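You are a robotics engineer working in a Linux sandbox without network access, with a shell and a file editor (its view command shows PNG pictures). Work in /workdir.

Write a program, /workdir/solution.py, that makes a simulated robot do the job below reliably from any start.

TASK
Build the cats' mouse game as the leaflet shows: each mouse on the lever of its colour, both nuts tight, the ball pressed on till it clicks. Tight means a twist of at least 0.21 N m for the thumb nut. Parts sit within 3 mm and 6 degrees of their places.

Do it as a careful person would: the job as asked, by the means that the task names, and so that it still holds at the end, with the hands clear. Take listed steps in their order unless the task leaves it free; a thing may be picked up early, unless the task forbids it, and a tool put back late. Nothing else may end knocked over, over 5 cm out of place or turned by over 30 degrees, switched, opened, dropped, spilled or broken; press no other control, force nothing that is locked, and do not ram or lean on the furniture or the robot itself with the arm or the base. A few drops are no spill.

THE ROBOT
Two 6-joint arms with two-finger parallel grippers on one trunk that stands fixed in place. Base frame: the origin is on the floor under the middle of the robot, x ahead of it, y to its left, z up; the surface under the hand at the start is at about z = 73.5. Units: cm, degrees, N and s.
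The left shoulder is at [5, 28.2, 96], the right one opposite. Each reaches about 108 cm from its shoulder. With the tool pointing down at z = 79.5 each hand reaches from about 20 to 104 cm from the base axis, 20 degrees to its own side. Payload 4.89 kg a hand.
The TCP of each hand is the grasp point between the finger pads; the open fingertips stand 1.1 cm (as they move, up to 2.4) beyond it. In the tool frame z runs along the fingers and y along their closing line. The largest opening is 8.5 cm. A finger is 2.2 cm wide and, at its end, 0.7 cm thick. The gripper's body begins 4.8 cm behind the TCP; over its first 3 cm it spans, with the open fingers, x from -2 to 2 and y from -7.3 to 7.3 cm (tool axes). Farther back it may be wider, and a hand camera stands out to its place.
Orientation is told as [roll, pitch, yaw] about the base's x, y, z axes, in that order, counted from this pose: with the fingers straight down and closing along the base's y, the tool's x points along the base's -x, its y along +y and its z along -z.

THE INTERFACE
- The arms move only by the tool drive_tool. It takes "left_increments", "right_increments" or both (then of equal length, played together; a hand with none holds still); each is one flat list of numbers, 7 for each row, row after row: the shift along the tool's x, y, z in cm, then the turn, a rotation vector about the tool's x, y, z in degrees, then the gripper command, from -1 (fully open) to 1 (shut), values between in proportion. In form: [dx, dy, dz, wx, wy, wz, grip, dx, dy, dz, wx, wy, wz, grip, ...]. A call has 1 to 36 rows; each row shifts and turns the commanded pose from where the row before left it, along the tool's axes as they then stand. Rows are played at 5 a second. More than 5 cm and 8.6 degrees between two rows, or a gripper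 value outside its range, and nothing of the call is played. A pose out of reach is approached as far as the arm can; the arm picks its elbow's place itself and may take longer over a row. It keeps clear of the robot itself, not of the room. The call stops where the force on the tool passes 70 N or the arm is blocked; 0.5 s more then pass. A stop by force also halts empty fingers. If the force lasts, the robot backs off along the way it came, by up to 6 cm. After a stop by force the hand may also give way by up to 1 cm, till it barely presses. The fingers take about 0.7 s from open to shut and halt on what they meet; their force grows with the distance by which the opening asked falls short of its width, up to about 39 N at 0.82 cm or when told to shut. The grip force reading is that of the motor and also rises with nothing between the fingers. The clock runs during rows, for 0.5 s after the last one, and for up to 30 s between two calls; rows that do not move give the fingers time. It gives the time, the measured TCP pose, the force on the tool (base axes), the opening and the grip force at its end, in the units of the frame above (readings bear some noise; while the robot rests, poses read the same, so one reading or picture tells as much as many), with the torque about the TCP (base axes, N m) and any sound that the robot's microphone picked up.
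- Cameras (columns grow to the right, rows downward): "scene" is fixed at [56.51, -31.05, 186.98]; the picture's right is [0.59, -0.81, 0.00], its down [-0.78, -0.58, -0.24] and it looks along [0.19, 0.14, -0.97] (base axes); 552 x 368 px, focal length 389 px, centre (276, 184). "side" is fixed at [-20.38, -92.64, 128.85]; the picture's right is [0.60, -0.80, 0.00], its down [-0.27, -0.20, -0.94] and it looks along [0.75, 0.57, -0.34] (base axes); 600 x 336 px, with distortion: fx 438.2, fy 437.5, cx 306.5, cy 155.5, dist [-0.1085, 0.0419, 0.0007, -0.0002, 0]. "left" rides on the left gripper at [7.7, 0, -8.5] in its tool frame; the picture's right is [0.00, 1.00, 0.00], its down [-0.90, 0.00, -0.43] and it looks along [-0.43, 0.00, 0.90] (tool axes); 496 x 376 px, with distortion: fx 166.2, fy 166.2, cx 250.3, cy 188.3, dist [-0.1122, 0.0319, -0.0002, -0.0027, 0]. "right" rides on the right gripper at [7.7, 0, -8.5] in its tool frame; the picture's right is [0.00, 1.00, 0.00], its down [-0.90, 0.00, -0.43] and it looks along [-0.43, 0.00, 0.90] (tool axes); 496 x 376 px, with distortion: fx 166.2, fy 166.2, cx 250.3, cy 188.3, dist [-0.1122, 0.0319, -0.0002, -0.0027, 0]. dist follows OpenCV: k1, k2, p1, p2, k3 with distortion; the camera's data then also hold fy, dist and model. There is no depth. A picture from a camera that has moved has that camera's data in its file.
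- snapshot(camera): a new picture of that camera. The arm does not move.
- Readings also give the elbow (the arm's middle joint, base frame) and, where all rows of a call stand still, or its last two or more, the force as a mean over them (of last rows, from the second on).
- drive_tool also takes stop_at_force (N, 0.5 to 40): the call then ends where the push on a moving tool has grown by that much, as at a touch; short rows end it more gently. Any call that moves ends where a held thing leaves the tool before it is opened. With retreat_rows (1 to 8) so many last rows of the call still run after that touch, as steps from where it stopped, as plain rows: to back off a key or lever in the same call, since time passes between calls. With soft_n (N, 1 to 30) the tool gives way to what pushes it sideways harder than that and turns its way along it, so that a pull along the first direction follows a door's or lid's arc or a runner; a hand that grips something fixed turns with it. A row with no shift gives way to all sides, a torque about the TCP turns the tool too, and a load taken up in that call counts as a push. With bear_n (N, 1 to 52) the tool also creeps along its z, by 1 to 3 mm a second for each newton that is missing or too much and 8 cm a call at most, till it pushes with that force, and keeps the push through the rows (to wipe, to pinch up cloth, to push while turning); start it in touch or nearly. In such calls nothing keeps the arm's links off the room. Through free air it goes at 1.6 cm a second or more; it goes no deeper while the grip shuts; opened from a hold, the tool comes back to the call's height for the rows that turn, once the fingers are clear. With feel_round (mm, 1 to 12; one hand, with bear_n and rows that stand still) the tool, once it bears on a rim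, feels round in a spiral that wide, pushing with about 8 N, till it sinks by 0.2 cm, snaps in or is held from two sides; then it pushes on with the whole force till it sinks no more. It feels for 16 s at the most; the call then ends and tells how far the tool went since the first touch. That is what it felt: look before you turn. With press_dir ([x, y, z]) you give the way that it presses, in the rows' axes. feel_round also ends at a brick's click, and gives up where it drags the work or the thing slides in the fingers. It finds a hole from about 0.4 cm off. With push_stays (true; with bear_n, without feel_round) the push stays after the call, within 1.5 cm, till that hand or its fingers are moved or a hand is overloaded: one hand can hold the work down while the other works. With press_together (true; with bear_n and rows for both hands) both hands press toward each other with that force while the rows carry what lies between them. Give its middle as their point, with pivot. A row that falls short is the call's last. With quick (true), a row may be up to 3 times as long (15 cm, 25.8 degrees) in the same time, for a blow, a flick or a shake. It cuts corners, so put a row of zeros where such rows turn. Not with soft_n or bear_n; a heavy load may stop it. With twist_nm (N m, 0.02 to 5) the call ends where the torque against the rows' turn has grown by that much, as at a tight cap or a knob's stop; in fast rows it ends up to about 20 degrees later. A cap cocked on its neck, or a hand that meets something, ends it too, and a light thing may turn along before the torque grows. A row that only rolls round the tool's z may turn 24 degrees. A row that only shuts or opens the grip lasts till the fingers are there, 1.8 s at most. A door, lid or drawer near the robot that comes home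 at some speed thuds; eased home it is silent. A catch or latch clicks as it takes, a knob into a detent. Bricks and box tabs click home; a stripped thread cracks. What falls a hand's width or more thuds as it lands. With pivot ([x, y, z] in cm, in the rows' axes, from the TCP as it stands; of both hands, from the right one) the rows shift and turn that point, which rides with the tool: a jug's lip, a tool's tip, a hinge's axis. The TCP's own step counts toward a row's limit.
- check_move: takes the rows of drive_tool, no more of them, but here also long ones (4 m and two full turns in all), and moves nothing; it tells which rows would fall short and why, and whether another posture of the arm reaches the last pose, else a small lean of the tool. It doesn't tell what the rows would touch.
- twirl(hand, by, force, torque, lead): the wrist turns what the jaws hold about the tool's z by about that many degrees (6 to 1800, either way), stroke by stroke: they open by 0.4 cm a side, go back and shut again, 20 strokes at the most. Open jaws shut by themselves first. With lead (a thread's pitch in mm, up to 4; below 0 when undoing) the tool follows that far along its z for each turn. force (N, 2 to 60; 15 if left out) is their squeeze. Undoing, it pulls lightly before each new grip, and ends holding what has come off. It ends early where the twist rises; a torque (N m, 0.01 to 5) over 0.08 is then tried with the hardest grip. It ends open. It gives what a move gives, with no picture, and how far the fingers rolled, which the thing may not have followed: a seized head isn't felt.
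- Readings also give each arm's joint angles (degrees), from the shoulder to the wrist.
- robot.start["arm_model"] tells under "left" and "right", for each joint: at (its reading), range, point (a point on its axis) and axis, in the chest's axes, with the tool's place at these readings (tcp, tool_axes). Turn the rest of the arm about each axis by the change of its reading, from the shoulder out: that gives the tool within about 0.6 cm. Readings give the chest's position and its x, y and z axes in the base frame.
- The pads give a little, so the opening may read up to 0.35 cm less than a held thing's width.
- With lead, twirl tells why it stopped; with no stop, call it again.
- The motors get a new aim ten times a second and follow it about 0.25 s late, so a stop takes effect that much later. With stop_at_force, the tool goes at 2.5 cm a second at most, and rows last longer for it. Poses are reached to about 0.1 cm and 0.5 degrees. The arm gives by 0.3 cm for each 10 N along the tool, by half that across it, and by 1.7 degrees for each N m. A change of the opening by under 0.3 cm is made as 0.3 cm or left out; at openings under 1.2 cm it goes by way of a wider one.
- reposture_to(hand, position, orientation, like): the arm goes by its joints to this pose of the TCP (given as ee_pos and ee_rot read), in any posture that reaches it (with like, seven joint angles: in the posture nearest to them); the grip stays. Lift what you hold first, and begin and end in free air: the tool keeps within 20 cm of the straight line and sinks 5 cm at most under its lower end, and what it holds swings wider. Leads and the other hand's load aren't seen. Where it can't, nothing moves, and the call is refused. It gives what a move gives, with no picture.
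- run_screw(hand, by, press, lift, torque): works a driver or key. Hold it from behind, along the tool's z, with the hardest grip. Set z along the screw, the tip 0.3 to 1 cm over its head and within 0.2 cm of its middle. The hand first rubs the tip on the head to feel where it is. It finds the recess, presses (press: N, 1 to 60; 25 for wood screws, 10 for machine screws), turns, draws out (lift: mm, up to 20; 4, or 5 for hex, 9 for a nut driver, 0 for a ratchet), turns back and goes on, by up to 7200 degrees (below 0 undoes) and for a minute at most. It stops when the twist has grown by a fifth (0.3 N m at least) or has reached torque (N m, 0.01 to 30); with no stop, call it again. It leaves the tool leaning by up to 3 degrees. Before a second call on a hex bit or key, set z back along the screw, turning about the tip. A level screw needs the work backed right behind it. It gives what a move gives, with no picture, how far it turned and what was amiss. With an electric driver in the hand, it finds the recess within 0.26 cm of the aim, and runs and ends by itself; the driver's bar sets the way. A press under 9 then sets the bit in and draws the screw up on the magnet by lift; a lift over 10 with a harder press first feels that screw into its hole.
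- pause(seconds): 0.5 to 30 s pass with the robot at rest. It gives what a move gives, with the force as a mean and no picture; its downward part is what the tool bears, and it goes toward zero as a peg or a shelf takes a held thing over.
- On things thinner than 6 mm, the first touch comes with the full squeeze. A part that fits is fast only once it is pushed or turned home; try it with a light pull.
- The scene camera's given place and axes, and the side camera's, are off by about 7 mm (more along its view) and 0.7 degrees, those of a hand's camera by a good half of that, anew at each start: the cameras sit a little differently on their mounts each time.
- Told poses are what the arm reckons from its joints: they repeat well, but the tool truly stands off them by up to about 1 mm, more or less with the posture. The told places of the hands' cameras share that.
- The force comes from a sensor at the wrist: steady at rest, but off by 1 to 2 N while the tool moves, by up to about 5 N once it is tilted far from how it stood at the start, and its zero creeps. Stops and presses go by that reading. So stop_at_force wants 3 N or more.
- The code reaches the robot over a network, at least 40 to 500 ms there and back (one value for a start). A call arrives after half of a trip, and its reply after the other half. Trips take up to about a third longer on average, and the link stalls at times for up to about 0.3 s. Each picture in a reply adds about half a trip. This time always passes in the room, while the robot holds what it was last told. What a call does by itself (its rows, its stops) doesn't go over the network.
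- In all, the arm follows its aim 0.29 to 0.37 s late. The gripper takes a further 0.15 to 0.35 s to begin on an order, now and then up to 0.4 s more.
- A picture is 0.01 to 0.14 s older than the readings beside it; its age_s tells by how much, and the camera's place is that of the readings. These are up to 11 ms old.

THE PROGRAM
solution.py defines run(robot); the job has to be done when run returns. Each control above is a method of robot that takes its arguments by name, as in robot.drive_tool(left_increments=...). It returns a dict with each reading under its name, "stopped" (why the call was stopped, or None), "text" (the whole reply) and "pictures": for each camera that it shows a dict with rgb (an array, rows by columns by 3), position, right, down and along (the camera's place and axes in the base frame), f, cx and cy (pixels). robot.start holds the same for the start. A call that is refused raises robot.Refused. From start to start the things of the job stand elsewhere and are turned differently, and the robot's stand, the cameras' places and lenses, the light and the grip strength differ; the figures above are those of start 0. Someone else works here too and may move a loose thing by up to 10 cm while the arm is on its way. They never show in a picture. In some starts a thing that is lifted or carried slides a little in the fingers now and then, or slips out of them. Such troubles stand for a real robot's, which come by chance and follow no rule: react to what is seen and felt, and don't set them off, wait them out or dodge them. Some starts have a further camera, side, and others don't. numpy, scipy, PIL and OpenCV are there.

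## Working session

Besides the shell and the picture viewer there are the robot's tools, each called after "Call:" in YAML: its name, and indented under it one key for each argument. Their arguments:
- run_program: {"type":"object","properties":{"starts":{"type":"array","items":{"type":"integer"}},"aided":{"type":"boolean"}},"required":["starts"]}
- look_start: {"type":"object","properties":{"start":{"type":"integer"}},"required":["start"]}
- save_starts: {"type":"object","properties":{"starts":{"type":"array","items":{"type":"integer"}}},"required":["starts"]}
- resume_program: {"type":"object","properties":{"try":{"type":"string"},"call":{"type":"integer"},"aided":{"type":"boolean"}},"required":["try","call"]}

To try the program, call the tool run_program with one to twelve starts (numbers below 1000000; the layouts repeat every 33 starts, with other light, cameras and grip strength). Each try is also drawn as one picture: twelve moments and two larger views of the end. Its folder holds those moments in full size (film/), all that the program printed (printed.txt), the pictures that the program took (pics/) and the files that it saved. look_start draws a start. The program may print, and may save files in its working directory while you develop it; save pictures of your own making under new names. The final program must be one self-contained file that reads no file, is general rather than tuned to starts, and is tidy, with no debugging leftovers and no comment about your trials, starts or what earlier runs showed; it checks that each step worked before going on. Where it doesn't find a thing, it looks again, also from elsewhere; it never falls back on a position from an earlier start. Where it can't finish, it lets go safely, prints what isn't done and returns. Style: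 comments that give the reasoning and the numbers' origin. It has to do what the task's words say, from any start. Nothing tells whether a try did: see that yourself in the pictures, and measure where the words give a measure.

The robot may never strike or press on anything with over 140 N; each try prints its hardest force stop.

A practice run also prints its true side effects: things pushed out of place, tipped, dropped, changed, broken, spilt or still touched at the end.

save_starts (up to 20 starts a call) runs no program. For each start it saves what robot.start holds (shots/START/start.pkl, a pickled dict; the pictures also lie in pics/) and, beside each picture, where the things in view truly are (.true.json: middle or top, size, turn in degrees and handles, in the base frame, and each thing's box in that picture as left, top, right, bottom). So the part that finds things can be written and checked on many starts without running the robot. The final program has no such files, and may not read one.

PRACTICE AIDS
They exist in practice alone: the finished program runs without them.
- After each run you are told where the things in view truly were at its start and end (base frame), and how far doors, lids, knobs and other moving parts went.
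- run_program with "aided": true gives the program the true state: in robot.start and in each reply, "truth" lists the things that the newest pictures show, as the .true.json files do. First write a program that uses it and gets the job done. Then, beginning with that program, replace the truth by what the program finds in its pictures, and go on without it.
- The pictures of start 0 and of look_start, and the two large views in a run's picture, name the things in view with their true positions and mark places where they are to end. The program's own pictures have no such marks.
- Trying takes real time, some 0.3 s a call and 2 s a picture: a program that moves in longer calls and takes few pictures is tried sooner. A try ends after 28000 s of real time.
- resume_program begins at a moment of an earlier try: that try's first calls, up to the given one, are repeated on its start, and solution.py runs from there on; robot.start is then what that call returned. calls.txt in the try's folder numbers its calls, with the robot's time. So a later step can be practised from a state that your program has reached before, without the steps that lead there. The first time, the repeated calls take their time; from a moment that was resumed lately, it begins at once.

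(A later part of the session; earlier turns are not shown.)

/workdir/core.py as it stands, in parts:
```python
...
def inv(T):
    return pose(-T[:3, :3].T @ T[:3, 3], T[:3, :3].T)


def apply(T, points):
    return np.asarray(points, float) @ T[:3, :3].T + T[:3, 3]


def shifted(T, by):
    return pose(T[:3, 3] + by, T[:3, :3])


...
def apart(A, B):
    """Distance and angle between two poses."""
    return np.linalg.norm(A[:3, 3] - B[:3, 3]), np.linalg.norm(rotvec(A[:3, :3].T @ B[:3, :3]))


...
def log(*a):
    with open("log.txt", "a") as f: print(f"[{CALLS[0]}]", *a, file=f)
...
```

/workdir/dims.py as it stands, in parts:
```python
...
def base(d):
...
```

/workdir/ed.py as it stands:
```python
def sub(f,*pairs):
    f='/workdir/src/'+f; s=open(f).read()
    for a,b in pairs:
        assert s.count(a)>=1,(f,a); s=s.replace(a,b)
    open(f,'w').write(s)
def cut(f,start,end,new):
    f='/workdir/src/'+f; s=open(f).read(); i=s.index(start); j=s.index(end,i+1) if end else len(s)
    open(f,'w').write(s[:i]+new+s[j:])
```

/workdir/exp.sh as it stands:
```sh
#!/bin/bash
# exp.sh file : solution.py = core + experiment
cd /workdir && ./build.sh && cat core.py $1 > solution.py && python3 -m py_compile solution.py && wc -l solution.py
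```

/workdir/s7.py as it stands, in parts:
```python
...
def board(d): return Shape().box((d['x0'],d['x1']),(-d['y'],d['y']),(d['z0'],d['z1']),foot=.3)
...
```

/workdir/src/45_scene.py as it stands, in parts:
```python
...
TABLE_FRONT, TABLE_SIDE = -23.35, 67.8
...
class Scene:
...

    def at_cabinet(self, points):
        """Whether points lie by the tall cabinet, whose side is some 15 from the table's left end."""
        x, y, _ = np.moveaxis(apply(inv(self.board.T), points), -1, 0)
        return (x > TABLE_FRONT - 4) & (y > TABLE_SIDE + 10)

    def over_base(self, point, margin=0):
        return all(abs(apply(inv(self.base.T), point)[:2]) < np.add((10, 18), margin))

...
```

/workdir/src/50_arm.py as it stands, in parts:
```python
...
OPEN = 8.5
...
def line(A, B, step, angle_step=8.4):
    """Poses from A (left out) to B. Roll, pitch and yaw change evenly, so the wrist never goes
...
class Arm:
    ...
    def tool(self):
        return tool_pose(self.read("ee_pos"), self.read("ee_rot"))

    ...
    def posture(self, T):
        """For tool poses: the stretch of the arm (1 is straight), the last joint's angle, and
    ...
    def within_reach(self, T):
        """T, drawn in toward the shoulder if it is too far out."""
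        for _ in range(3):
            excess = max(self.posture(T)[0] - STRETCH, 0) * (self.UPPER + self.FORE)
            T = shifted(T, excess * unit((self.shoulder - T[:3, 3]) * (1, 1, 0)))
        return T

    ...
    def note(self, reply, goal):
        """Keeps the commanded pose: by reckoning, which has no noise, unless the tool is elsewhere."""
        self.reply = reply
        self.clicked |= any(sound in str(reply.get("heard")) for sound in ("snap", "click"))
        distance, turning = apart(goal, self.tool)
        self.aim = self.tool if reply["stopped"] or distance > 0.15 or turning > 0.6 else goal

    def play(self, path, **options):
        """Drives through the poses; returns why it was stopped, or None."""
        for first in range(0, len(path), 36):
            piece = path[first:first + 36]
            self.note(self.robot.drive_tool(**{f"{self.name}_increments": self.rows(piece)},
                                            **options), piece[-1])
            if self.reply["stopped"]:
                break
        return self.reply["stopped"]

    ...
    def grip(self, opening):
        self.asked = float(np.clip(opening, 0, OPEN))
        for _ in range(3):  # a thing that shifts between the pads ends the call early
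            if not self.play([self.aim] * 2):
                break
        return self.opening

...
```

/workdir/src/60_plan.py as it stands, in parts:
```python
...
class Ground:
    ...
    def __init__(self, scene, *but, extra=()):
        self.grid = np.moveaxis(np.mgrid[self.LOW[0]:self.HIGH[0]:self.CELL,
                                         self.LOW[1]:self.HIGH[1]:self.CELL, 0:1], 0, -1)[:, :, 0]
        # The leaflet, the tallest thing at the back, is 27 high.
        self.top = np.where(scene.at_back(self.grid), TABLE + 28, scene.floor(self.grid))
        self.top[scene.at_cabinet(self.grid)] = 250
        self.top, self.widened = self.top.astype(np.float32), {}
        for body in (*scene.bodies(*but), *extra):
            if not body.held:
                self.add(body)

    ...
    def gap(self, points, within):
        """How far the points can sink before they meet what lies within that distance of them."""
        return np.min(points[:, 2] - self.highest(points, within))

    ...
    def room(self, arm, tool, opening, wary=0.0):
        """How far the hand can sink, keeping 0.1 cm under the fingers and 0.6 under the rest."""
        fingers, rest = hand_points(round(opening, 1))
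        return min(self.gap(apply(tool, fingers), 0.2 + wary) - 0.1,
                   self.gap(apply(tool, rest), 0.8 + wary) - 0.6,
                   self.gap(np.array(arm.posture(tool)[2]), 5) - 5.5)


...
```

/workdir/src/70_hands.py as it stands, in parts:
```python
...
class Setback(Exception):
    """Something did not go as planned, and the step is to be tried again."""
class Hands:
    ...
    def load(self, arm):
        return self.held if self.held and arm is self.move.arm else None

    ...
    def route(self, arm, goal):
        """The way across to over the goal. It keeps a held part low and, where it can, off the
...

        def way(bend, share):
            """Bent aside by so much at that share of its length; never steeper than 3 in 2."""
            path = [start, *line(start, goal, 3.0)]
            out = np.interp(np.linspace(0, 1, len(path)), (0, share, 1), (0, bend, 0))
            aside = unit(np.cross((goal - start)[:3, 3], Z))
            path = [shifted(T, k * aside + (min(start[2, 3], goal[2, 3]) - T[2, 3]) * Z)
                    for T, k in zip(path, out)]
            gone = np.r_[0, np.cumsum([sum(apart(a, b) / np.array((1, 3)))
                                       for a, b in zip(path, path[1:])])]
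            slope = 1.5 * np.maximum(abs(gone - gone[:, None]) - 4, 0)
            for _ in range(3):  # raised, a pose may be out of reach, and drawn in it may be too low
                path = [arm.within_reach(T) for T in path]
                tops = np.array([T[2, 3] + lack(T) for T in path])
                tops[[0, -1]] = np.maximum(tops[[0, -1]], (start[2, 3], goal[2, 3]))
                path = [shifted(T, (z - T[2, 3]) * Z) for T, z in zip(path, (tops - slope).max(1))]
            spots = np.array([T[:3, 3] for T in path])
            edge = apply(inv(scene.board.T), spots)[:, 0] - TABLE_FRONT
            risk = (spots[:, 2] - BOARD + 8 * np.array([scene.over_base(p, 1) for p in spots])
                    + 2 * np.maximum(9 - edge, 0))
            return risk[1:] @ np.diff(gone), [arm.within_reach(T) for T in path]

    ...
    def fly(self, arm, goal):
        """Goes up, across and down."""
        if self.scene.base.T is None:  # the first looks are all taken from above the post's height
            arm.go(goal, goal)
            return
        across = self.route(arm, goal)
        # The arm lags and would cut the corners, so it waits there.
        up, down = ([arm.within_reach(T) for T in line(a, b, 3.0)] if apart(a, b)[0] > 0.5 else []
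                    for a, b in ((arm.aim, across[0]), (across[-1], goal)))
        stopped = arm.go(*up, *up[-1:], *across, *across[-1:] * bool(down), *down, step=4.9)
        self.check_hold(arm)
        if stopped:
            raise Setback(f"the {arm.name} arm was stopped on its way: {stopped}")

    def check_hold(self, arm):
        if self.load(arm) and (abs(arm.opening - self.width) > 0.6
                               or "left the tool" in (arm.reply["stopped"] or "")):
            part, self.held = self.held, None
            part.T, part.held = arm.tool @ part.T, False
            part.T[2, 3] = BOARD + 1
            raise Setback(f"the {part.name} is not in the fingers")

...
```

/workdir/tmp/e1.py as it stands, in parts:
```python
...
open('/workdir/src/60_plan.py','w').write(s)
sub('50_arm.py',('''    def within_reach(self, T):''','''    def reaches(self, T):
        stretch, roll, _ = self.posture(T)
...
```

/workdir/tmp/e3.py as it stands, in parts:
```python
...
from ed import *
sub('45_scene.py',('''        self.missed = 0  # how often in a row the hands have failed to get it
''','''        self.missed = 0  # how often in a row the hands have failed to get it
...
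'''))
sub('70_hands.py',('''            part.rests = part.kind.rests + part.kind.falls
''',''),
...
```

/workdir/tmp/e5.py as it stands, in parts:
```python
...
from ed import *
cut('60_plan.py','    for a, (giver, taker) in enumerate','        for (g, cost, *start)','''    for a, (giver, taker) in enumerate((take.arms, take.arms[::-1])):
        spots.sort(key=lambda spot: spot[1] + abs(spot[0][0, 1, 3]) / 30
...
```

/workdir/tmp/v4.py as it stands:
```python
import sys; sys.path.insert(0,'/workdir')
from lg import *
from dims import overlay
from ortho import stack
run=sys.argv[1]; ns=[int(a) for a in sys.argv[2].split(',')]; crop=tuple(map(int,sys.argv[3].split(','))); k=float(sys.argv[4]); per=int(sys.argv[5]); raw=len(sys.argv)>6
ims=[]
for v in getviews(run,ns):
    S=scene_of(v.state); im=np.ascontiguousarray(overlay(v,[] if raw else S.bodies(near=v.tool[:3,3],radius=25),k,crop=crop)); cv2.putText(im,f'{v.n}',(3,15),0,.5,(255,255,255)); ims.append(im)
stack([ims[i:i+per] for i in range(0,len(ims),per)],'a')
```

View /workdir/runs/031_start0/film.png

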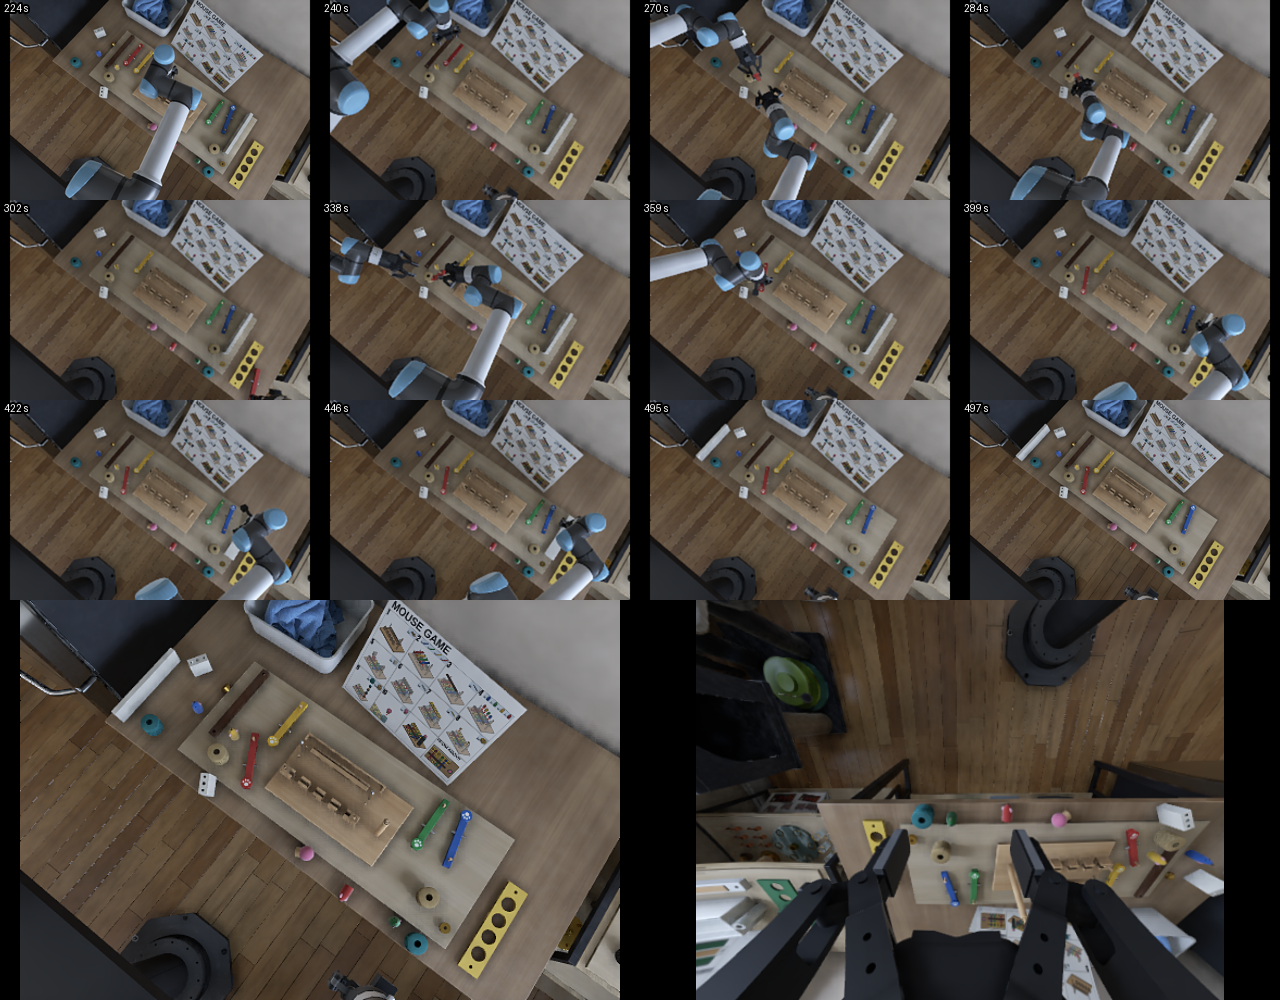

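```bash
cd /workdir && cat > tmp/e6.py <<'EOF'
import sys; sys.path.insert(0,'/workdir')
from ed import *
cut('45_scene.py','    def at_cabinet','    def over_base','''    def past_side(self, points):
        """How far points go beyond 10 from the table's left end; at 15 stands a tall cabinet."""
        x, y, _ = apply(inv(self.board.T), points).T
        return np.max((y - TABLE_SIDE - 10)[x > TABLE_FRONT - 9], initial=-99)

''')
sub('60_plan.py',('''        self.top[scene.at_cabinet(self.grid)] = 250
        self.top, self.widened = self.top.astype(np.float32), {}
''','''        self.scene, self.top, self.widened = scene, self.top.astype(np.float32), {}
'''),('''        return min(self.gap(apply(tool, fingers), 0.2 + wary) - 0.1,
                   self.gap(apply(tool, rest), 0.8 + wary) - 0.6,
                   self.gap(np.array(arm.posture(tool)[2]), 5) - 5.5)
''','''        rest, links = apply(tool, rest), np.array(arm.posture(tool)[2])
        if self.scene.past_side(np.r_[rest, links + 5 * Y]) > 0:  # the links are 5 in radius
            return -99
        return min(self.gap(apply(tool, fingers), 0.2 + wary) - 0.1,
                   self.gap(rest, 0.8 + wary) - 0.6, self.gap(links, 5) - 5.5)
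'''))
sub('70_hands.py',('''        def way(bend, share):''','''        def inboard(T):
            past = scene.past_side(np.r_[apply(T, points), np.array(arm.posture(T)[2]) + 5 * Y])
            return arm.within_reach(shifted(T, -max(past - 1.5, 0) * Y))

        def way(bend, share):'''),
('''                path = [arm.within_reach(T) for T in path]
                tops''','''                path = [inboard(T) for T in path]
                tops'''),
('''        if stopped:
            raise Setback(f"the {arm.name} arm was stopped on its way: {stopped}")''','''        if stopped or apart(arm.tool, goal)[0] > 3:
            raise Setback(f"the {arm.name} arm did not get where it should")'''))
cut('50_arm.py','        for first in range(0, len(path), 36):','        return self.reply["stopped"]','''        while path:
            piece, path = path[:36], path[36:]
            self.note(self.robot.drive_tool(**{f"{self.name}_increments": self.rows(piece)},
                                            **options), piece[-1])
            if self.reply["stopped"] or not path:
                break
            path = line(self.aim, path[0], 4.9) + path[1:]
''')
EOF
python3 tmp/e6.py && ./build.sh && grep -n "travel(\|fly(" src/*.py | cut -c1-170
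cat > exp/stress.py <<'EOF'
RNG = np.random.default_rng()
_fly = Hands.fly
DROPS = {}
def fly(self, arm, goal):
    part = self.load(arm)
    if part and RNG.random() < CHANCE.get(part.sort, CHANCE[None]) / (1 + 2 * DROPS.get(part.name, 0)):
        DROPS[part.name] = DROPS.get(part.name, 0) + 1
        across = self.route(arm, goal)
        path = [arm.aim]
        for T in (*line(arm.aim, across[0], 3.0), *across, *line(across[-1], goal, 3.0)): path += line(path[-1], T, 4.9)
        k = int((len(path) - 1) * RNG.random() ** 0.6) + 1
        arm.play(path[1:max(k - 20, 2)])
        piece = path[max(k - 20, 2):k + 3] or [arm.aim]
        rows = np.reshape(arm.rows(piece + piece[-1:] * 3), (-1, 7)); rows[-8:, 6] = 1 - 2 * min(self.width + 1.5, OPEN) / OPEN
        arm.note(self.robot.drive_tool(**{f"{arm.name}_increments": [float(v) for v in rows.ravel()]}), piece[-1])
        arm.grip(0)
        log("DROP", part.name, arm.tool[:3, 3], "on base", apply(inv(self.scene.base.T), arm.tool[:3, 3]), k, len(path))
        self.check_hold(arm)
    _fly(self, arm, goal)
Hands.fly = fly
EOF
```

```text
src/70_hands.py:35:            self.fly(arm, home)
src/70_hands.py:37:    def travel(self, arm, goal):
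src/70_hands.py:39:        self.fly(arm, goal)
src/70_hands.py:82:    def fly(self, arm, goal):
src/70_hands.py:123:        self.travel(arm, next((T for T in tools if ground.room(arm, T, OPEN, 1.6) > 2
src/70_hands.py:136:                self.travel(arm, tool_pose((x, y, z), (0, pitch, 0)))
src/70_hands.py:150:                self.travel(arm, tool_pose(place, angles))
src/70_hands.py:182:        self.travel(arm, shifted(part.T @ grip, back))
src/70_hands.py:246:        self.travel(giver, first.goal @ first.grip)
src/70_hands.py:251:        self.fly(taker, shifted(tool, 2 * back))
src/70_hands.py:267:        self.travel(arm, shifted(tool, RISE * Z))
src/70_hands.py:295:            self.travel(arm, shifted(tool, RISE * Z))
src/80_build.py:73:            self.travel(arm, arm.within_reach(turned(first, aside * Z, seat[:3, 3])))
src/80_build.py:75:        self.travel(arm, first)
```

```bash
cd /workdir && python3 - <<'EOF'
from ed import *
sub('70_hands.py',('apart(arm.tool, goal)[0] > 3','apart(arm.tool, arm.within_reach(goal))[0] > 3'))
EOF
(cat exp/stress.py; echo "CHANCE = {None: 0.22}") > exp/stress1.py && ./exp.sh exp/stress1.py
```

```text
2292 solution.py
```

Call:
run_program:
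  starts: [1,9]
  aided: true

```text
start 1: the program ran to its end; ended at 1085 s after 444 calls; force stops 0; side effects: none; picture: runs/032_start1/film.png
truly, at the start (base frame, cm): beech base middle [88.7, -8.0, 83.8], turned -90.0 degrees; red lever middle [91.0, 23.8, 75.7], turned -90.0 degrees; red mouse middle [63.2, -21.4, 75.7], turned 62.0 degrees; yellow lever middle [91.0, 16.3, 75.7], turned -90.0 degrees; yellow mouse middle [62.9, 27.2, 74.8], turned -91.0 degrees; green lever middle [91.0, -32.3, 75.7], turned -90.0 degrees; green mouse middle [77.3, -40.2, 76.6], turned -129.0 degrees; blue lever middle [91.0, -39.8, 75.7], turned -90.0 degrees; blue mouse middle [89.8, 31.7, 76.6], turned -133.0 degrees; keeper bar middle [90.1, 39.7, 74.1], turned -7.0 degrees; back wall middle [89.3, -50.7, 77.1], turned 21.0 degrees; side block middle [63.4, 7.3, 76.2], turned 42.0 degrees; side block middle [74.4, 9.8, 77.1], turned 0.0 degrees; cheese lid middle [72.1, -8.6, 75.0], turned -90.0 degrees; beige sisal drum middle [71.2, 46.3, 75.5], turned -177.0 degrees; teal sisal drum middle [68.9, -30.5, 76.4], turned 127.0 degrees
truly, at the end (base frame, cm): beech base middle [78.8, -8.1, 83.8], turned -90.0 degrees; red lever middle [77.1, 4.0, 78.6], turned -91.0 degrees; red mouse middle [83.3, 3.9, 80.7], turned -95.0 degrees; yellow lever middle [77.1, -1.0, 78.6], turned -90.0 degrees; yellow mouse middle [89.7, 18.0, 75.7], turned -29.0 degrees; green lever middle [77.1, -6.0, 78.6], turned -90.0 degrees; green mouse middle [77.3, -40.2, 76.6], turned -129.0 degrees; blue lever middle [77.1, -11.1, 78.6], turned -90.0 degrees; blue mouse middle [89.8, 31.7, 76.6], turned -133.0 degrees; keeper bar middle [75.8, -3.6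, 79.7], turned -90.0 degrees; back wall middle [89.3, -50.7, 77.1], turned 21.0 degrees; side block middle [63.4, 7.3, 76.2], turned 42.0 degrees; side block middle [73.8, 17.6, 77.1], turned 90.0 degrees; cheese lid middle [77.9, -66.3, 74.1], turned 165.0 degrees; beige sisal drum middle [71.2, 46.3, 75.5], turned -177.0 degrees; teal sisal drum middle [68.9, -30.5, 76.4], turned 127.0 degrees
Setback: the green lever is not in the fingers.
Setback: the yellow mouse is not in the fingers.
Setback: the yellow mouse is not in the fingers.
Setback: the yellow mouse is not in the fingers.
Setback: there is no way to bring the yellow mouse to its place.
Setback: there is no way to bring the yellow mouse to its place.
Setback: there is no way to bring the yellow mouse to its place.
Setback: there is no way to bring the yellow mouse to its place.
Setback: there is no way to bring the yellow mouse to its place.
Stopped, as there were too many setbacks. Not built in: yellow mouse, green mouse, blue mouse, white block, white block, white wall, cheese lid, brass nut, brass nut, beige drum, teal drum, beige drum, teal drum, pink ball

start 9: the program ran to its end; ended at 2144 s after 807 calls; force stops 0; side effects: mg lever red on the floor; picture: runs/032_start9/film.png
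truly, at the start (base frame, cm): beech base middle [88.7, -3.0, 83.8], turned -90.0 degrees; red lever middle [91.4, 43.7, 75.4], turned -103.0 degrees; red mouse middle [62.4, -3.6, 74.8], turned -86.0 degrees; yellow lever middle [91.0, 21.3, 75.7], turned -90.0 degrees; yellow mouse middle [69.1, 47.0, 75.7], turned -99.0 degrees; green lever middle [91.0, -27.3, 75.7], turned -90.0 degrees; green mouse middle [64.4, -42.6, 75.7], turned 21.0 degrees; blue lever middle [95.2, -36.7, 75.7], turned -96.0 degrees; blue mouse middle [86.1, 51.5, 75.7], turned -82.0 degrees; keeper bar middle [88.0, 36.5, 75.0], turned 0.0 degrees; back wall middle [88.0, -42.5, 77.1], turned 0.0 degrees; side block middle [61.5, 19.1, 74.7], turned -173.0 degrees; side block middle [74.4, 14.8, 77.1], turned 0.0 degrees; cheese lid middle [72.1, -3.6, 75.0], turned -90.0 degrees; beige sisal drum middle [71.0, 23.0, 76.4], turned -90.0 degrees; teal sisal drum middle [65.0, -28.3, 76.1], turned -103.0 degrees
truly, at the end (base frame, cm): beech base middle [77.5, -3.1, 83.8], turned -90.0 degrees; red lever middle [13.3, 61.9, 0.9], turned -125.0 degrees; red mouse middle [62.4, -3.6, 74.8], turned -86.0 degrees; yellow lever middle [91.1, 21.9, 75.7], turned -94.0 degrees; yellow mouse middle [69.1, 47.0, 75.7], turned -99.0 degrees; green lever middle [91.0, -27.3, 75.7], turned -90.0 degrees; green mouse middle [64.4, -42.6, 75.7], turned 21.0 degrees; blue lever middle [95.2, -36.7, 75.7], turned -96.0 degrees; blue mouse middle [86.1, 51.5, 75.7], turned -82.0 degrees; keeper bar middle [88.0, 36.5, 75.0], turned 0.0 degrees; back wall middle [88.0, -42.5, 77.1], turned 0.0 degrees; side block middle [61.5, 19.1, 74.7], turned -173.0 degrees; side block middle [73.9, 56.9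, 76.2], turned 60.0 degrees; cheese lid middle [78.1, -63.1, 74.1], turned 180.0 degrees; beige sisal drum middle [70.8, 23.7, 76.4], turned -89.0 degrees; teal sisal drum middle [65.0, -28.3, 76.1], turned -103.0 degrees
Setback: the red lever is not in the fingers.
Setback: the red lever is not in the fingers.
Setback: the red lever was not found.
Setback: the red lever was not found.
Setback: the red lever was not found.
Setback: the red lever was not found.
Setback: the red lever was not found.
Setback: the red lever was not found.
Stopped, as there were too many setbacks. Not built in: red lever, yellow lever, green lever, blue lever, brown keeper, red mouse, yellow mouse, green mouse, blue mouse, white block, white block, white wall, cheese lid, brass nut, brass nut, beige drum, teal drum, beige drum, teal drum, pink ball
```

```bash
cd /workdir && grep -v "^\[[0-9]*\]    " runs/032_start1/log.txt | cut -c1-200 | head -90; echo; head -50 runs/032_start9/log.txt | cut -c1-200
```

```text
[43] ===== surveyed ('', '') t=68
[43] ===== step ('lever', 'red') t=68
[47] holds white block [74.37  9.76 77.19] [-14.37  17.83   2.8 ] merit 0.96 lean 0 flat True
[50] take white block left angles [  0.06  -0.07 -90.27] shift [ 0.01 -0.03  0.03] 0.1deg merit 0.97
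[62] holds cheese lid [72.15 -8.64 75.01] [-16.58  -0.58   0.61] merit 0.95 lean 0 flat True
[65] take cheese lid right angles [ 0.1  -0.02 89.85] shift [-0.03  0.01  0.02] 0.1deg merit 0.94
[76] base [88.72 -8.05 74.49] [-0.12 -0.11 -0.15] [0.8]
[79] take beech base right angles [-0.11 -0.03 -0.11] shift [0.02 0.02 0.01] 0.1deg merit 0.85
[89] base [78.8  -8.11 74.45] [ 0.2   0.11 -0.11] [0.79]
[94] holds red lever [90.94 23.8  75.73] [12.08 31.94  1.19] merit 0.85 lean 0 flat True
[94] plan red lever [90.94 23.8  75.73] merit 0.85 lean 0 flat True 0.2
[97] take red lever left angles [-0.   -0.06 -0.06] shift [ 0.02 -0.01  0.04] 0.1deg merit 0.95
[109] ===== step ('lever', 'yellow') t=250
[113] holds yellow lever [90.98 16.21 75.73] [12.16 24.29  1.2 ] merit 0.89 lean 0 flat True
[113] plan yellow lever [90.98 16.21 75.73] merit 0.89 lean 0 flat True 0.4
[116] take yellow lever left angles [ 0.1  -4.92 -0.15] shift [0.01 0.04 0.05] 0.1deg merit 0.91
[128] ===== step ('lever', 'green') t=283
[133] holds green lever [ 91.01 -32.4   75.7 ] [ 12.25 -24.34   1.19] merit 0.86 lean 0 flat True
[133] plan green lever [ 91.01 -32.4   75.7 ] merit 0.86 lean 0 flat True 0.0
[136] take green lever right angles [ 0.26  0.01 -0.15] shift [0.   0.04 0.03] 0.2deg merit 0.92
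[142] DROP green lever [ 92.63 -26.53  87.09] on base [ 13.84 -18.46  12.57] 4 17
[142] SETBACK the green lever is not in the fingers
[146] base [78.76 -8.12 74.5 ] [-0.21 -0.07 -0.28] [0.78]
[146] ===== step ('lever', 'green') t=323
[158] holds green lever [ 91.   -32.35  75.73] [ 12.36 -24.17   1.12] merit 0.82 lean 0 flat True
[158] plan green lever [ 91.   -32.35  75.73] merit 0.82 lean 0 flat True 2.8
[161] take green lever right angles [  0.22 -14.97  -0.21] shift [0.02 0.03 0.02] 0.2deg merit 0.93
[173] ===== step ('lever', 'blue') t=384
[177] holds blue lever [ 91.02 -39.9   75.72] [ 12.29 -31.84   1.2 ] merit 0.90 lean 0 flat True
[177] plan blue lever [ 91.02 -39.9   75.72] merit 0.90 lean 0 flat True 0.2
[180] take blue lever right angles [ 0.16  0.03 -0.11] shift [-0.01  0.04  0.03] 0.1deg merit 0.94
[192] ===== step ('keeper', 'brown') t=420
[197] holds brown keeper [90.05 39.68 74.1 ] [11.1  47.75 -0.33] merit 0.80 lean 0 flat True
[197] plan brown keeper [90.05 39.68 74.1 ] merit 0.80 lean 0 flat True 1.4
[200] take brown keeper left angles [ 0.2   0.02 -7.26] shift [ 0.02 -0.02  0.01] 0.2deg merit 0.90
[213] ===== step ('mouse', 'red') t=468
[218] holds red mouse [ 63.26 -21.44  75.7 ] [-15.5  -13.3    1.28] merit 0.74 lean 0 flat True
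[218] plan red mouse [ 63.26 -21.44  75.7 ] merit 0.74 lean 0 flat True 1.1
[224] take red mouse left angles [ 0.09  0.03 51.  ] shift [0.02 0.03 0.  ] 5.0deg merit 0.93
[239] ===== step ('mouse', 'yellow') t=524
[243] holds yellow mouse [62.89 27.23 74.84] [-15.93  35.28   0.16] merit 0.73 lean 92 flat True
[243] plan yellow mouse [62.89 27.23 74.84] merit 0.73 lean 92 flat True None
[246] take yellow mouse left angles [  0.44 -42.08  -6.35] shift [-0.04  0.    0.01] 0.2deg merit 0.93
[257] holds yellow mouse [85.78 17.68 76.69] [ 6.98 25.8   2.12] merit 0.83 lean 0 flat True
[257] plan yellow mouse [85.78 17.68 76.69] merit 0.83 lean 0 flat True 0.2
[260] take yellow mouse left angles [ -0.11   0.06 -45.  ] shift [ 0.02 -0.02  0.02] 0.1deg merit 0.87
[266] DROP yellow mouse [83.17 -1.15 84.9 ] on base [ 4.4   7.03 10.47] 12 13
[266] SETBACK the yellow mouse is not in the fingers
[271] base [78.79 -8.11 74.46] [ 0.06 -0.25 -0.28] [0.82]
[271] ===== step ('mouse', 'yellow') t=598
[275] base [78.82 -8.09 74.45] [ 0.1   0.25 -0.13] [0.75]
[279] base [78.77 -8.09 74.47] [-0.03  0.18 -0.27] [0.73]
[284] holds yellow mouse [93.74  7.02 75.75] [14.89 15.18  1.33] merit 0.92 lean 92 flat True
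[287] take yellow mouse left angles [-12.25  -7.83  -3.15] shift [0.02 0.   0.01] 0.1deg merit 0.88
[298] holds yellow mouse [92.07 17.41 75.75] [13.17 25.56  1.33] merit 0.90 lean 92 flat True
[298] plan yellow mouse [92.07 17.41 75.75] merit 0.90 lean 92 flat True None
[301] take yellow mouse left angles [ 9.01 -2.96 -0.81] shift [ 0.03 -0.02  0.01] 0.2deg merit 0.89
[312] holds yellow mouse [92.09 17.7  75.75] [13.19 25.85  1.33] merit 0.85 lean 92 flat True
[312] plan yellow mouse [92.09 17.7  75.75] merit 0.85 lean 92 flat True None
[315] take yellow mouse left angles [-2.24 -2.99 -0.7 ] shift [-0.    0.    0.01] 0.2deg merit 0.90
[321] DROP yellow mouse [91.23 17.6  83.68] on base [12.3  25.74  9.26] 4 8
[321] SETBACK the yellow mouse is not in the fingers
[326] base [78.79 -8.09 74.51] [ 0.06  0.19 -0.24] [0.76]
[326] ===== step ('mouse', 'yellow') t=728
[335] holds yellow mouse [91.71 17.61 75.74] [12.81 25.76  1.25] merit 0.89 lean 92 flat True
[335] plan yellow mouse [91.71 17.61 75.74] merit 0.89 lean 92 flat True None
[338] take yellow mouse left angles [ -2.1   -1.99 -89.71] shift [-0.   -0.04  0.01] 0.6deg merit 0.91
[349] holds yellow mouse [91.52 19.14 75.75] [12.61 27.28  1.25] merit 0.89 lean 92 flat True
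[349] plan yellow mouse [91.52 19.14 75.75] merit 0.89 lean 92 flat True None
[352] take yellow mouse left angles [ -2.03   1.33 -44.69] shift [ 0.05 -0.01  0.01] 0.2deg merit 0.92
[363] holds yellow mouse [91.2  19.48 75.75] [12.29 27.62  1.25] merit 0.83 lean 92 flat True
[363] plan yellow mouse [91.2  19.48 75.75] merit 0.83 lean 92 flat True None
[366] take yellow mouse left angles [ -1.99  -6.11 -45.16] shift [ 0.02 -0.03  0.01] 0.1deg merit 0.93
[377] holds yellow mouse [87.98 19.03 75.75] [ 9.07 27.16  1.24] merit 0.93 lean 92 flat True
[377] plan yellow mouse [87.98 19.03 75.75] merit 0.93 lean 92 flat True None
[380] take yellow mouse left angles [  6.75 -41.86 -50.24] shift [0.01 0.01 0.01] 0.1deg merit 0.96
[385] SETBACK the yellow mouse is not in the fingers
[390] base [78.78 -8.1  74.52] [-0.03  0.1  -0.12] [0.74]
[390] ===== step ('mouse', 'yellow') t=889
[403] holds yellow mouse [89.7  18.06 75.73] [10.87 26.18  1.25] merit 0.94 lean 92 flat True
[403] plan yellow mouse [89.7  18.06 75.73] merit 0.94 lean 92 flat True None
[403] SETBACK there is no way to bring the yellow mouse to its place
[408] base [78.81 -8.1  74.45] [-0.02 -0.24 -0.34] [0.77]
[408] ===== step ('mouse', 'yellow') t=941
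[413] holds yellow mouse [89.79 18.03 75.74] [10.83 26.2   1.25] merit 0.87 lean 92 flat True
[413] plan yellow mouse [89.79 18.03 75.74] merit 0.87 lean 92 flat True None
[413] SETBACK there is no way to bring the yellow mouse to its place
[418] base [78.8  -8.14 74.44] [ 0.03  0.01 -0.29] [0.78]
[418] ===== step ('mouse', 'yellow') t=980
[423] holds yellow mouse [89.72 18.03 75.74] [10.79 26.23  1.28] merit 0.94 lean 92 flat True

[43] ===== surveyed ('', '') t=90
[43] ===== step ('lever', 'red') t=90
[48] holds pink ball [ 68.81 -20.18  76.25] [-20.03 -17.06   1.86] merit 0.57 lean 75 flat True
[51] take pink ball right angles [ 0.35 25.1  12.6 ] shift [-0.01  0.01 -0.01] 0.2deg merit 0.98
[54]    width 3.6 4.0 off [-0.   -0.    0.02] [-0.2   0.1   0.09] F [-0.7  0.6  1.1] None
[56]    set down [0.02 0.08 0.14] True
[63] holds white block [74.46 14.78 77.16] [-14.31  17.89   2.77] merit 0.93 lean 0 flat True
[66] take white block left angles [-0.09 -0.11 -0.01] shift [0.   0.   0.02] 0.1deg merit 0.92
[69]    width 5.59 5.6 off [-0.04  0.03 -0.02] [ 0.19 -0.11 -0.09] F [ 0.  -0.1  0.9] None
[71]    set down [-0.02  0.04  0.31] True
[78] holds cheese lid [72.19 -3.65 75.  ] [-16.62  -0.54   0.61] merit 0.92 lean 0 flat True
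[81] take cheese lid right angles [-0.03  0.03 89.92] shift [-0.03 -0.01  0.01] 0.1deg merit 0.93
[84]    width 5.59 5.6 off [-0.06  0.05  0.  ] [-0.07  0.13  0.18] F [-0.5  0.   0.3] None
[86]    set down [ 0.16 -0.07  0.67] True
[92] base [88.77 -3.08 74.45] [-0.22 -0.3  -0.06] [0.82]
[95] take beech base right angles [-0.2  -0.2  -0.03] shift [-0.    0.03  0.02] 0.1deg merit 0.86
[98]    width 2.76 2.75 off [ 0.03  0.03 -0.01] [ 0.2  -0.1   0.03] F [-0.5  1.1  0.4] None
[99]    drag None [ 0.2  0.4 -2.2]
[105] base [77.67 -3.19 74.44] [-0.08 -0.05 -0.23] [0.78]
[110] holds red lever [91.35 43.73 75.41] [13.5  46.97  1.02] merit 0.72 lean 11 flat False
[110] plan red lever [91.35 43.73 75.41] merit 0.72 lean 11 flat False None
[113] take red lever left angles [-10.64  -2.59 -12.  ] shift [0.02 0.01 0.03] 0.4deg merit 0.89
[116]    width 1.99 2.0 off [0.1  0.01 0.07] [-0.17  0.07 -0.21] F [ 0.4 -0.2  0.2] None
[118]    set down [-0.01 -0.03  0.18] True
[124] holds red lever [83.94 28.9  75.7 ] [ 6.14 32.11  1.29] merit 0.84 lean 0 flat True
[124] plan red lever [83.94 28.9  75.7 ] merit 0.84 lean 0 flat True 0.2
[127] take red lever left angles [ 0.16 -0.17  0.36] shift [0.   0.01 0.01] 0.2deg merit 0.94
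[130]    width 1.99 2.0 off [ 0.   -0.07 -0.06] [ 0.14  0.13 -0.06] F [ 1.1 -0.2  0.7] None
[133] DROP red lever [78.14  8.89 85.39] on base [ 0.43 12.06 10.96] 11 15
[133] SETBACK the red lever is not in the fingers
[138] base [77.61 -3.15 74.45] [-0.13 -0.17 -0.26] [0.79]
[138] ===== step ('lever', 'red') t=403
[143] base [77.66 -3.08 74.51] [-0.19 -0.07 -0.2 ] [0.8]
[151] holds red lever [79.59 19.59 76.06] [ 1.85 22.67  1.63] merit 0.61 lean 120 flat False
[151] nudge red lever ('left', array([79.59, 19.59, 80.52]), array([0., 0., 0.]), array([4.41, 0.88, 0.  ]))
[154]    touch [-0.05 -0.    0.31] [ 0.4 -0.5  0.7]
[155]    press [-0.04  0.01  0.29] [0.6 0.1 2.3]
[156]    slid [4.31 0.91 0.17] [ 0.  -0.4 -0.3] None
[161] holds red lever [79.67 19.61 75.54] [ 1.93 22.7   1.11] merit 0.65 lean 122 flat False
[161] nudge red lever ('left', array([79.67, 19.61, 79.79]), array([ 0.,  0., 45.]), array([ 5.88, -1.17,  0.  ]))
[164]    touch [-0.06  0.07  0.37] [0.1 0.1 0.6]
[165]    press [-0.13  0.02  0.32] [0.  0.3 0.4]
[166]    slid [ 5.81 -1.16  0.21] [ 0.1 -0.3  0.1] None
[200] base [77.62 -3.13 74.44] [ 0.07  0.19 -0.07] [0.78]
[205] holds red lever [79.66 18.5  76.54] [ 2.01 21.63  2.08] merit 0.51 lean 61 flat False
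[205] nudge red lever ('left', array([79.66, 18.5 , 79.69]), array([  0.,   0., -45.]), array([4.41, 0.88, 0.  ]))
[208]    touch [0.06 0.02 0.12] [ 0.4 -0.3  0.1]
[209]    press [0.02 0.06 0.09] [-0.9  1.   5.7]
[210]    slid [ 4.41  0.89 -0.06] [-0.8 -0.9  3. ] None
[244] base [77.62 -3.12 74.43] [ 0.06  0.23 -0.06] [0.77]
```

```bash
cd /workdir && sed -n 51,80p runs/032_start9/log.txt | cut -c1-200; python3 lg.py 032_start1 380 386 150 | cut -c1-300; python3 tmp/v4.py 032_start9 141,143,149,151,159,161,203,205 130,60,370,260 1.4 4
```

```text
[249] holds red lever [82.29 20.36 75.71] [ 4.64 23.49  1.27] merit 0.72 lean 131 flat False
[249] nudge red lever ('left', array([82.29, 20.36, 80.09]), array([0., 0., 0.]), array([ 2.94, -0.59,  0.  ]))
[252]    touch [ 0.02 -0.06 -0.41] [ 0.8 -0.3  2.8]
[253]    press [ 0.08 -0.15 -0.43] [ 0.7 -0.3  5. ]
[254]    slid [ 2.96 -0.67 -0.58] [0.8 0.  0.5] None
[259] holds red lever [81.99 18.65 75.7 ] [ 4.35 21.78  1.26] merit 0.57 lean 0 flat True
[259] plan red lever [81.99 18.65 75.7 ] merit 0.57 lean 0 flat True None
[262] take red lever left angles [  0.25  -0.21 -13.92] shift [-0.02 -0.05  0.03] 0.3deg merit 0.56
[265]    width 2.21 2.0 off [ 0.    0.05 -0.01] [-0.15  0.09  0.02] F [0.3 0.  0.8] None
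[267] SETBACK the red lever is not in the fingers
[272] base [77.65 -3.15 74.47] [-0.18 -0.07 -0.24] [0.79]
[272] ===== step ('lever', 'red') t=796
[306] base [77.62 -3.12 74.44] [ 0.04  0.17 -0.07] [0.77]
[336] base [77.61 -3.13 74.42] [ 0.11  0.28 -0.05] [0.78]
[336] SETBACK the red lever was not found
[340] base [77.67 -3.21 74.48] [-0.12 -0.07 -0.15] [0.79]
[340] ===== step ('lever', 'red') t=977
[370] base [77.61 -3.14 74.43] [ 0.05  0.3  -0.03] [0.78]
[400] base [77.63 -3.12 74.43] [ 0.06  0.28 -0.04] [0.77]
[430] base [77.61 -3.13 74.43] [ 0.08  0.3  -0.04] [0.77]
[430] SETBACK the red lever was not found
[434] base [77.63 -3.13 74.45] [-0.22 -0.14 -0.3 ] [0.79]
[434] ===== step ('lever', 'red') t=1211
[464] base [77.61 -3.12 74.44] [ 0.08  0.25 -0.04] [0.78]
[494] base [77.61 -3.12 74.43] [ 0.1   0.29 -0.04] [0.77]
[524] base [77.63 -3.13 74.42] [ 0.05  0.25 -0.07] [0.77]
[524] SETBACK the red lever was not found
[528] base [77.65 -3.15 74.46] [ 0.03 -0.1  -0.19] [0.78]
[528] ===== step ('lever', 'red') t=1446
[558] base [77.61 -3.12 74.44] [ 0.02  0.23 -0.06] [0.79]
380 snap left
381 drive l 1 [ 0.33  0.02  0.37  0.06 -0.06  0.08] {} t860.1 [87.11 19.07 81.74] [  6.5 -42.2 -49.7] w 4.35 F [1.1 2.1 1.4]  
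382 drive l 9 [ 3.01 -0.    3.34 -0.    0.    0.  ] {'stop_at_force': 4} t862.6 [87.41 19.32 77.33] [  6.5 -42.1 -49.6] w 4.35 F [0.8 2.5 1.5]  
383 drive l 2 [0. 0. 0. 0. 0. 0.] {} t864.3 [87.41 19.33 77.35] [  6.5 -42.1 -49.6] w 2.61 F [0.7 2.9 1.5]  
384 drive l 21 [-7.59  4.45 -3.2   3.26 88.67 54.3 ] {} t869.4 [91.36 20.04 82.3 ] [   0.4   49.9 -104.5] w 2.61 F [0.  0.7 0.9]  
385 drive l 12 [-4.29  0.    3.6  -0.    0.    0.  ] {'stop_at_force': 4} t870.9 [91.38 20.06 79.98] [   0.1   49.9 -104.6] w 0.0 F [0.3 0.9 0.7] stopped in row 5 (left hand): the held thing left the tool; the commanded pose is now the measured one 
386 drive l 26 [ 43.08 -17.76  -9.41  42.85 -49.79 -91.93] {} t877.0 [ 47.96  46.07 105.89] [-0.2  0.1  0.2] w 0.0 F [1.4 1.  0.4]  
```

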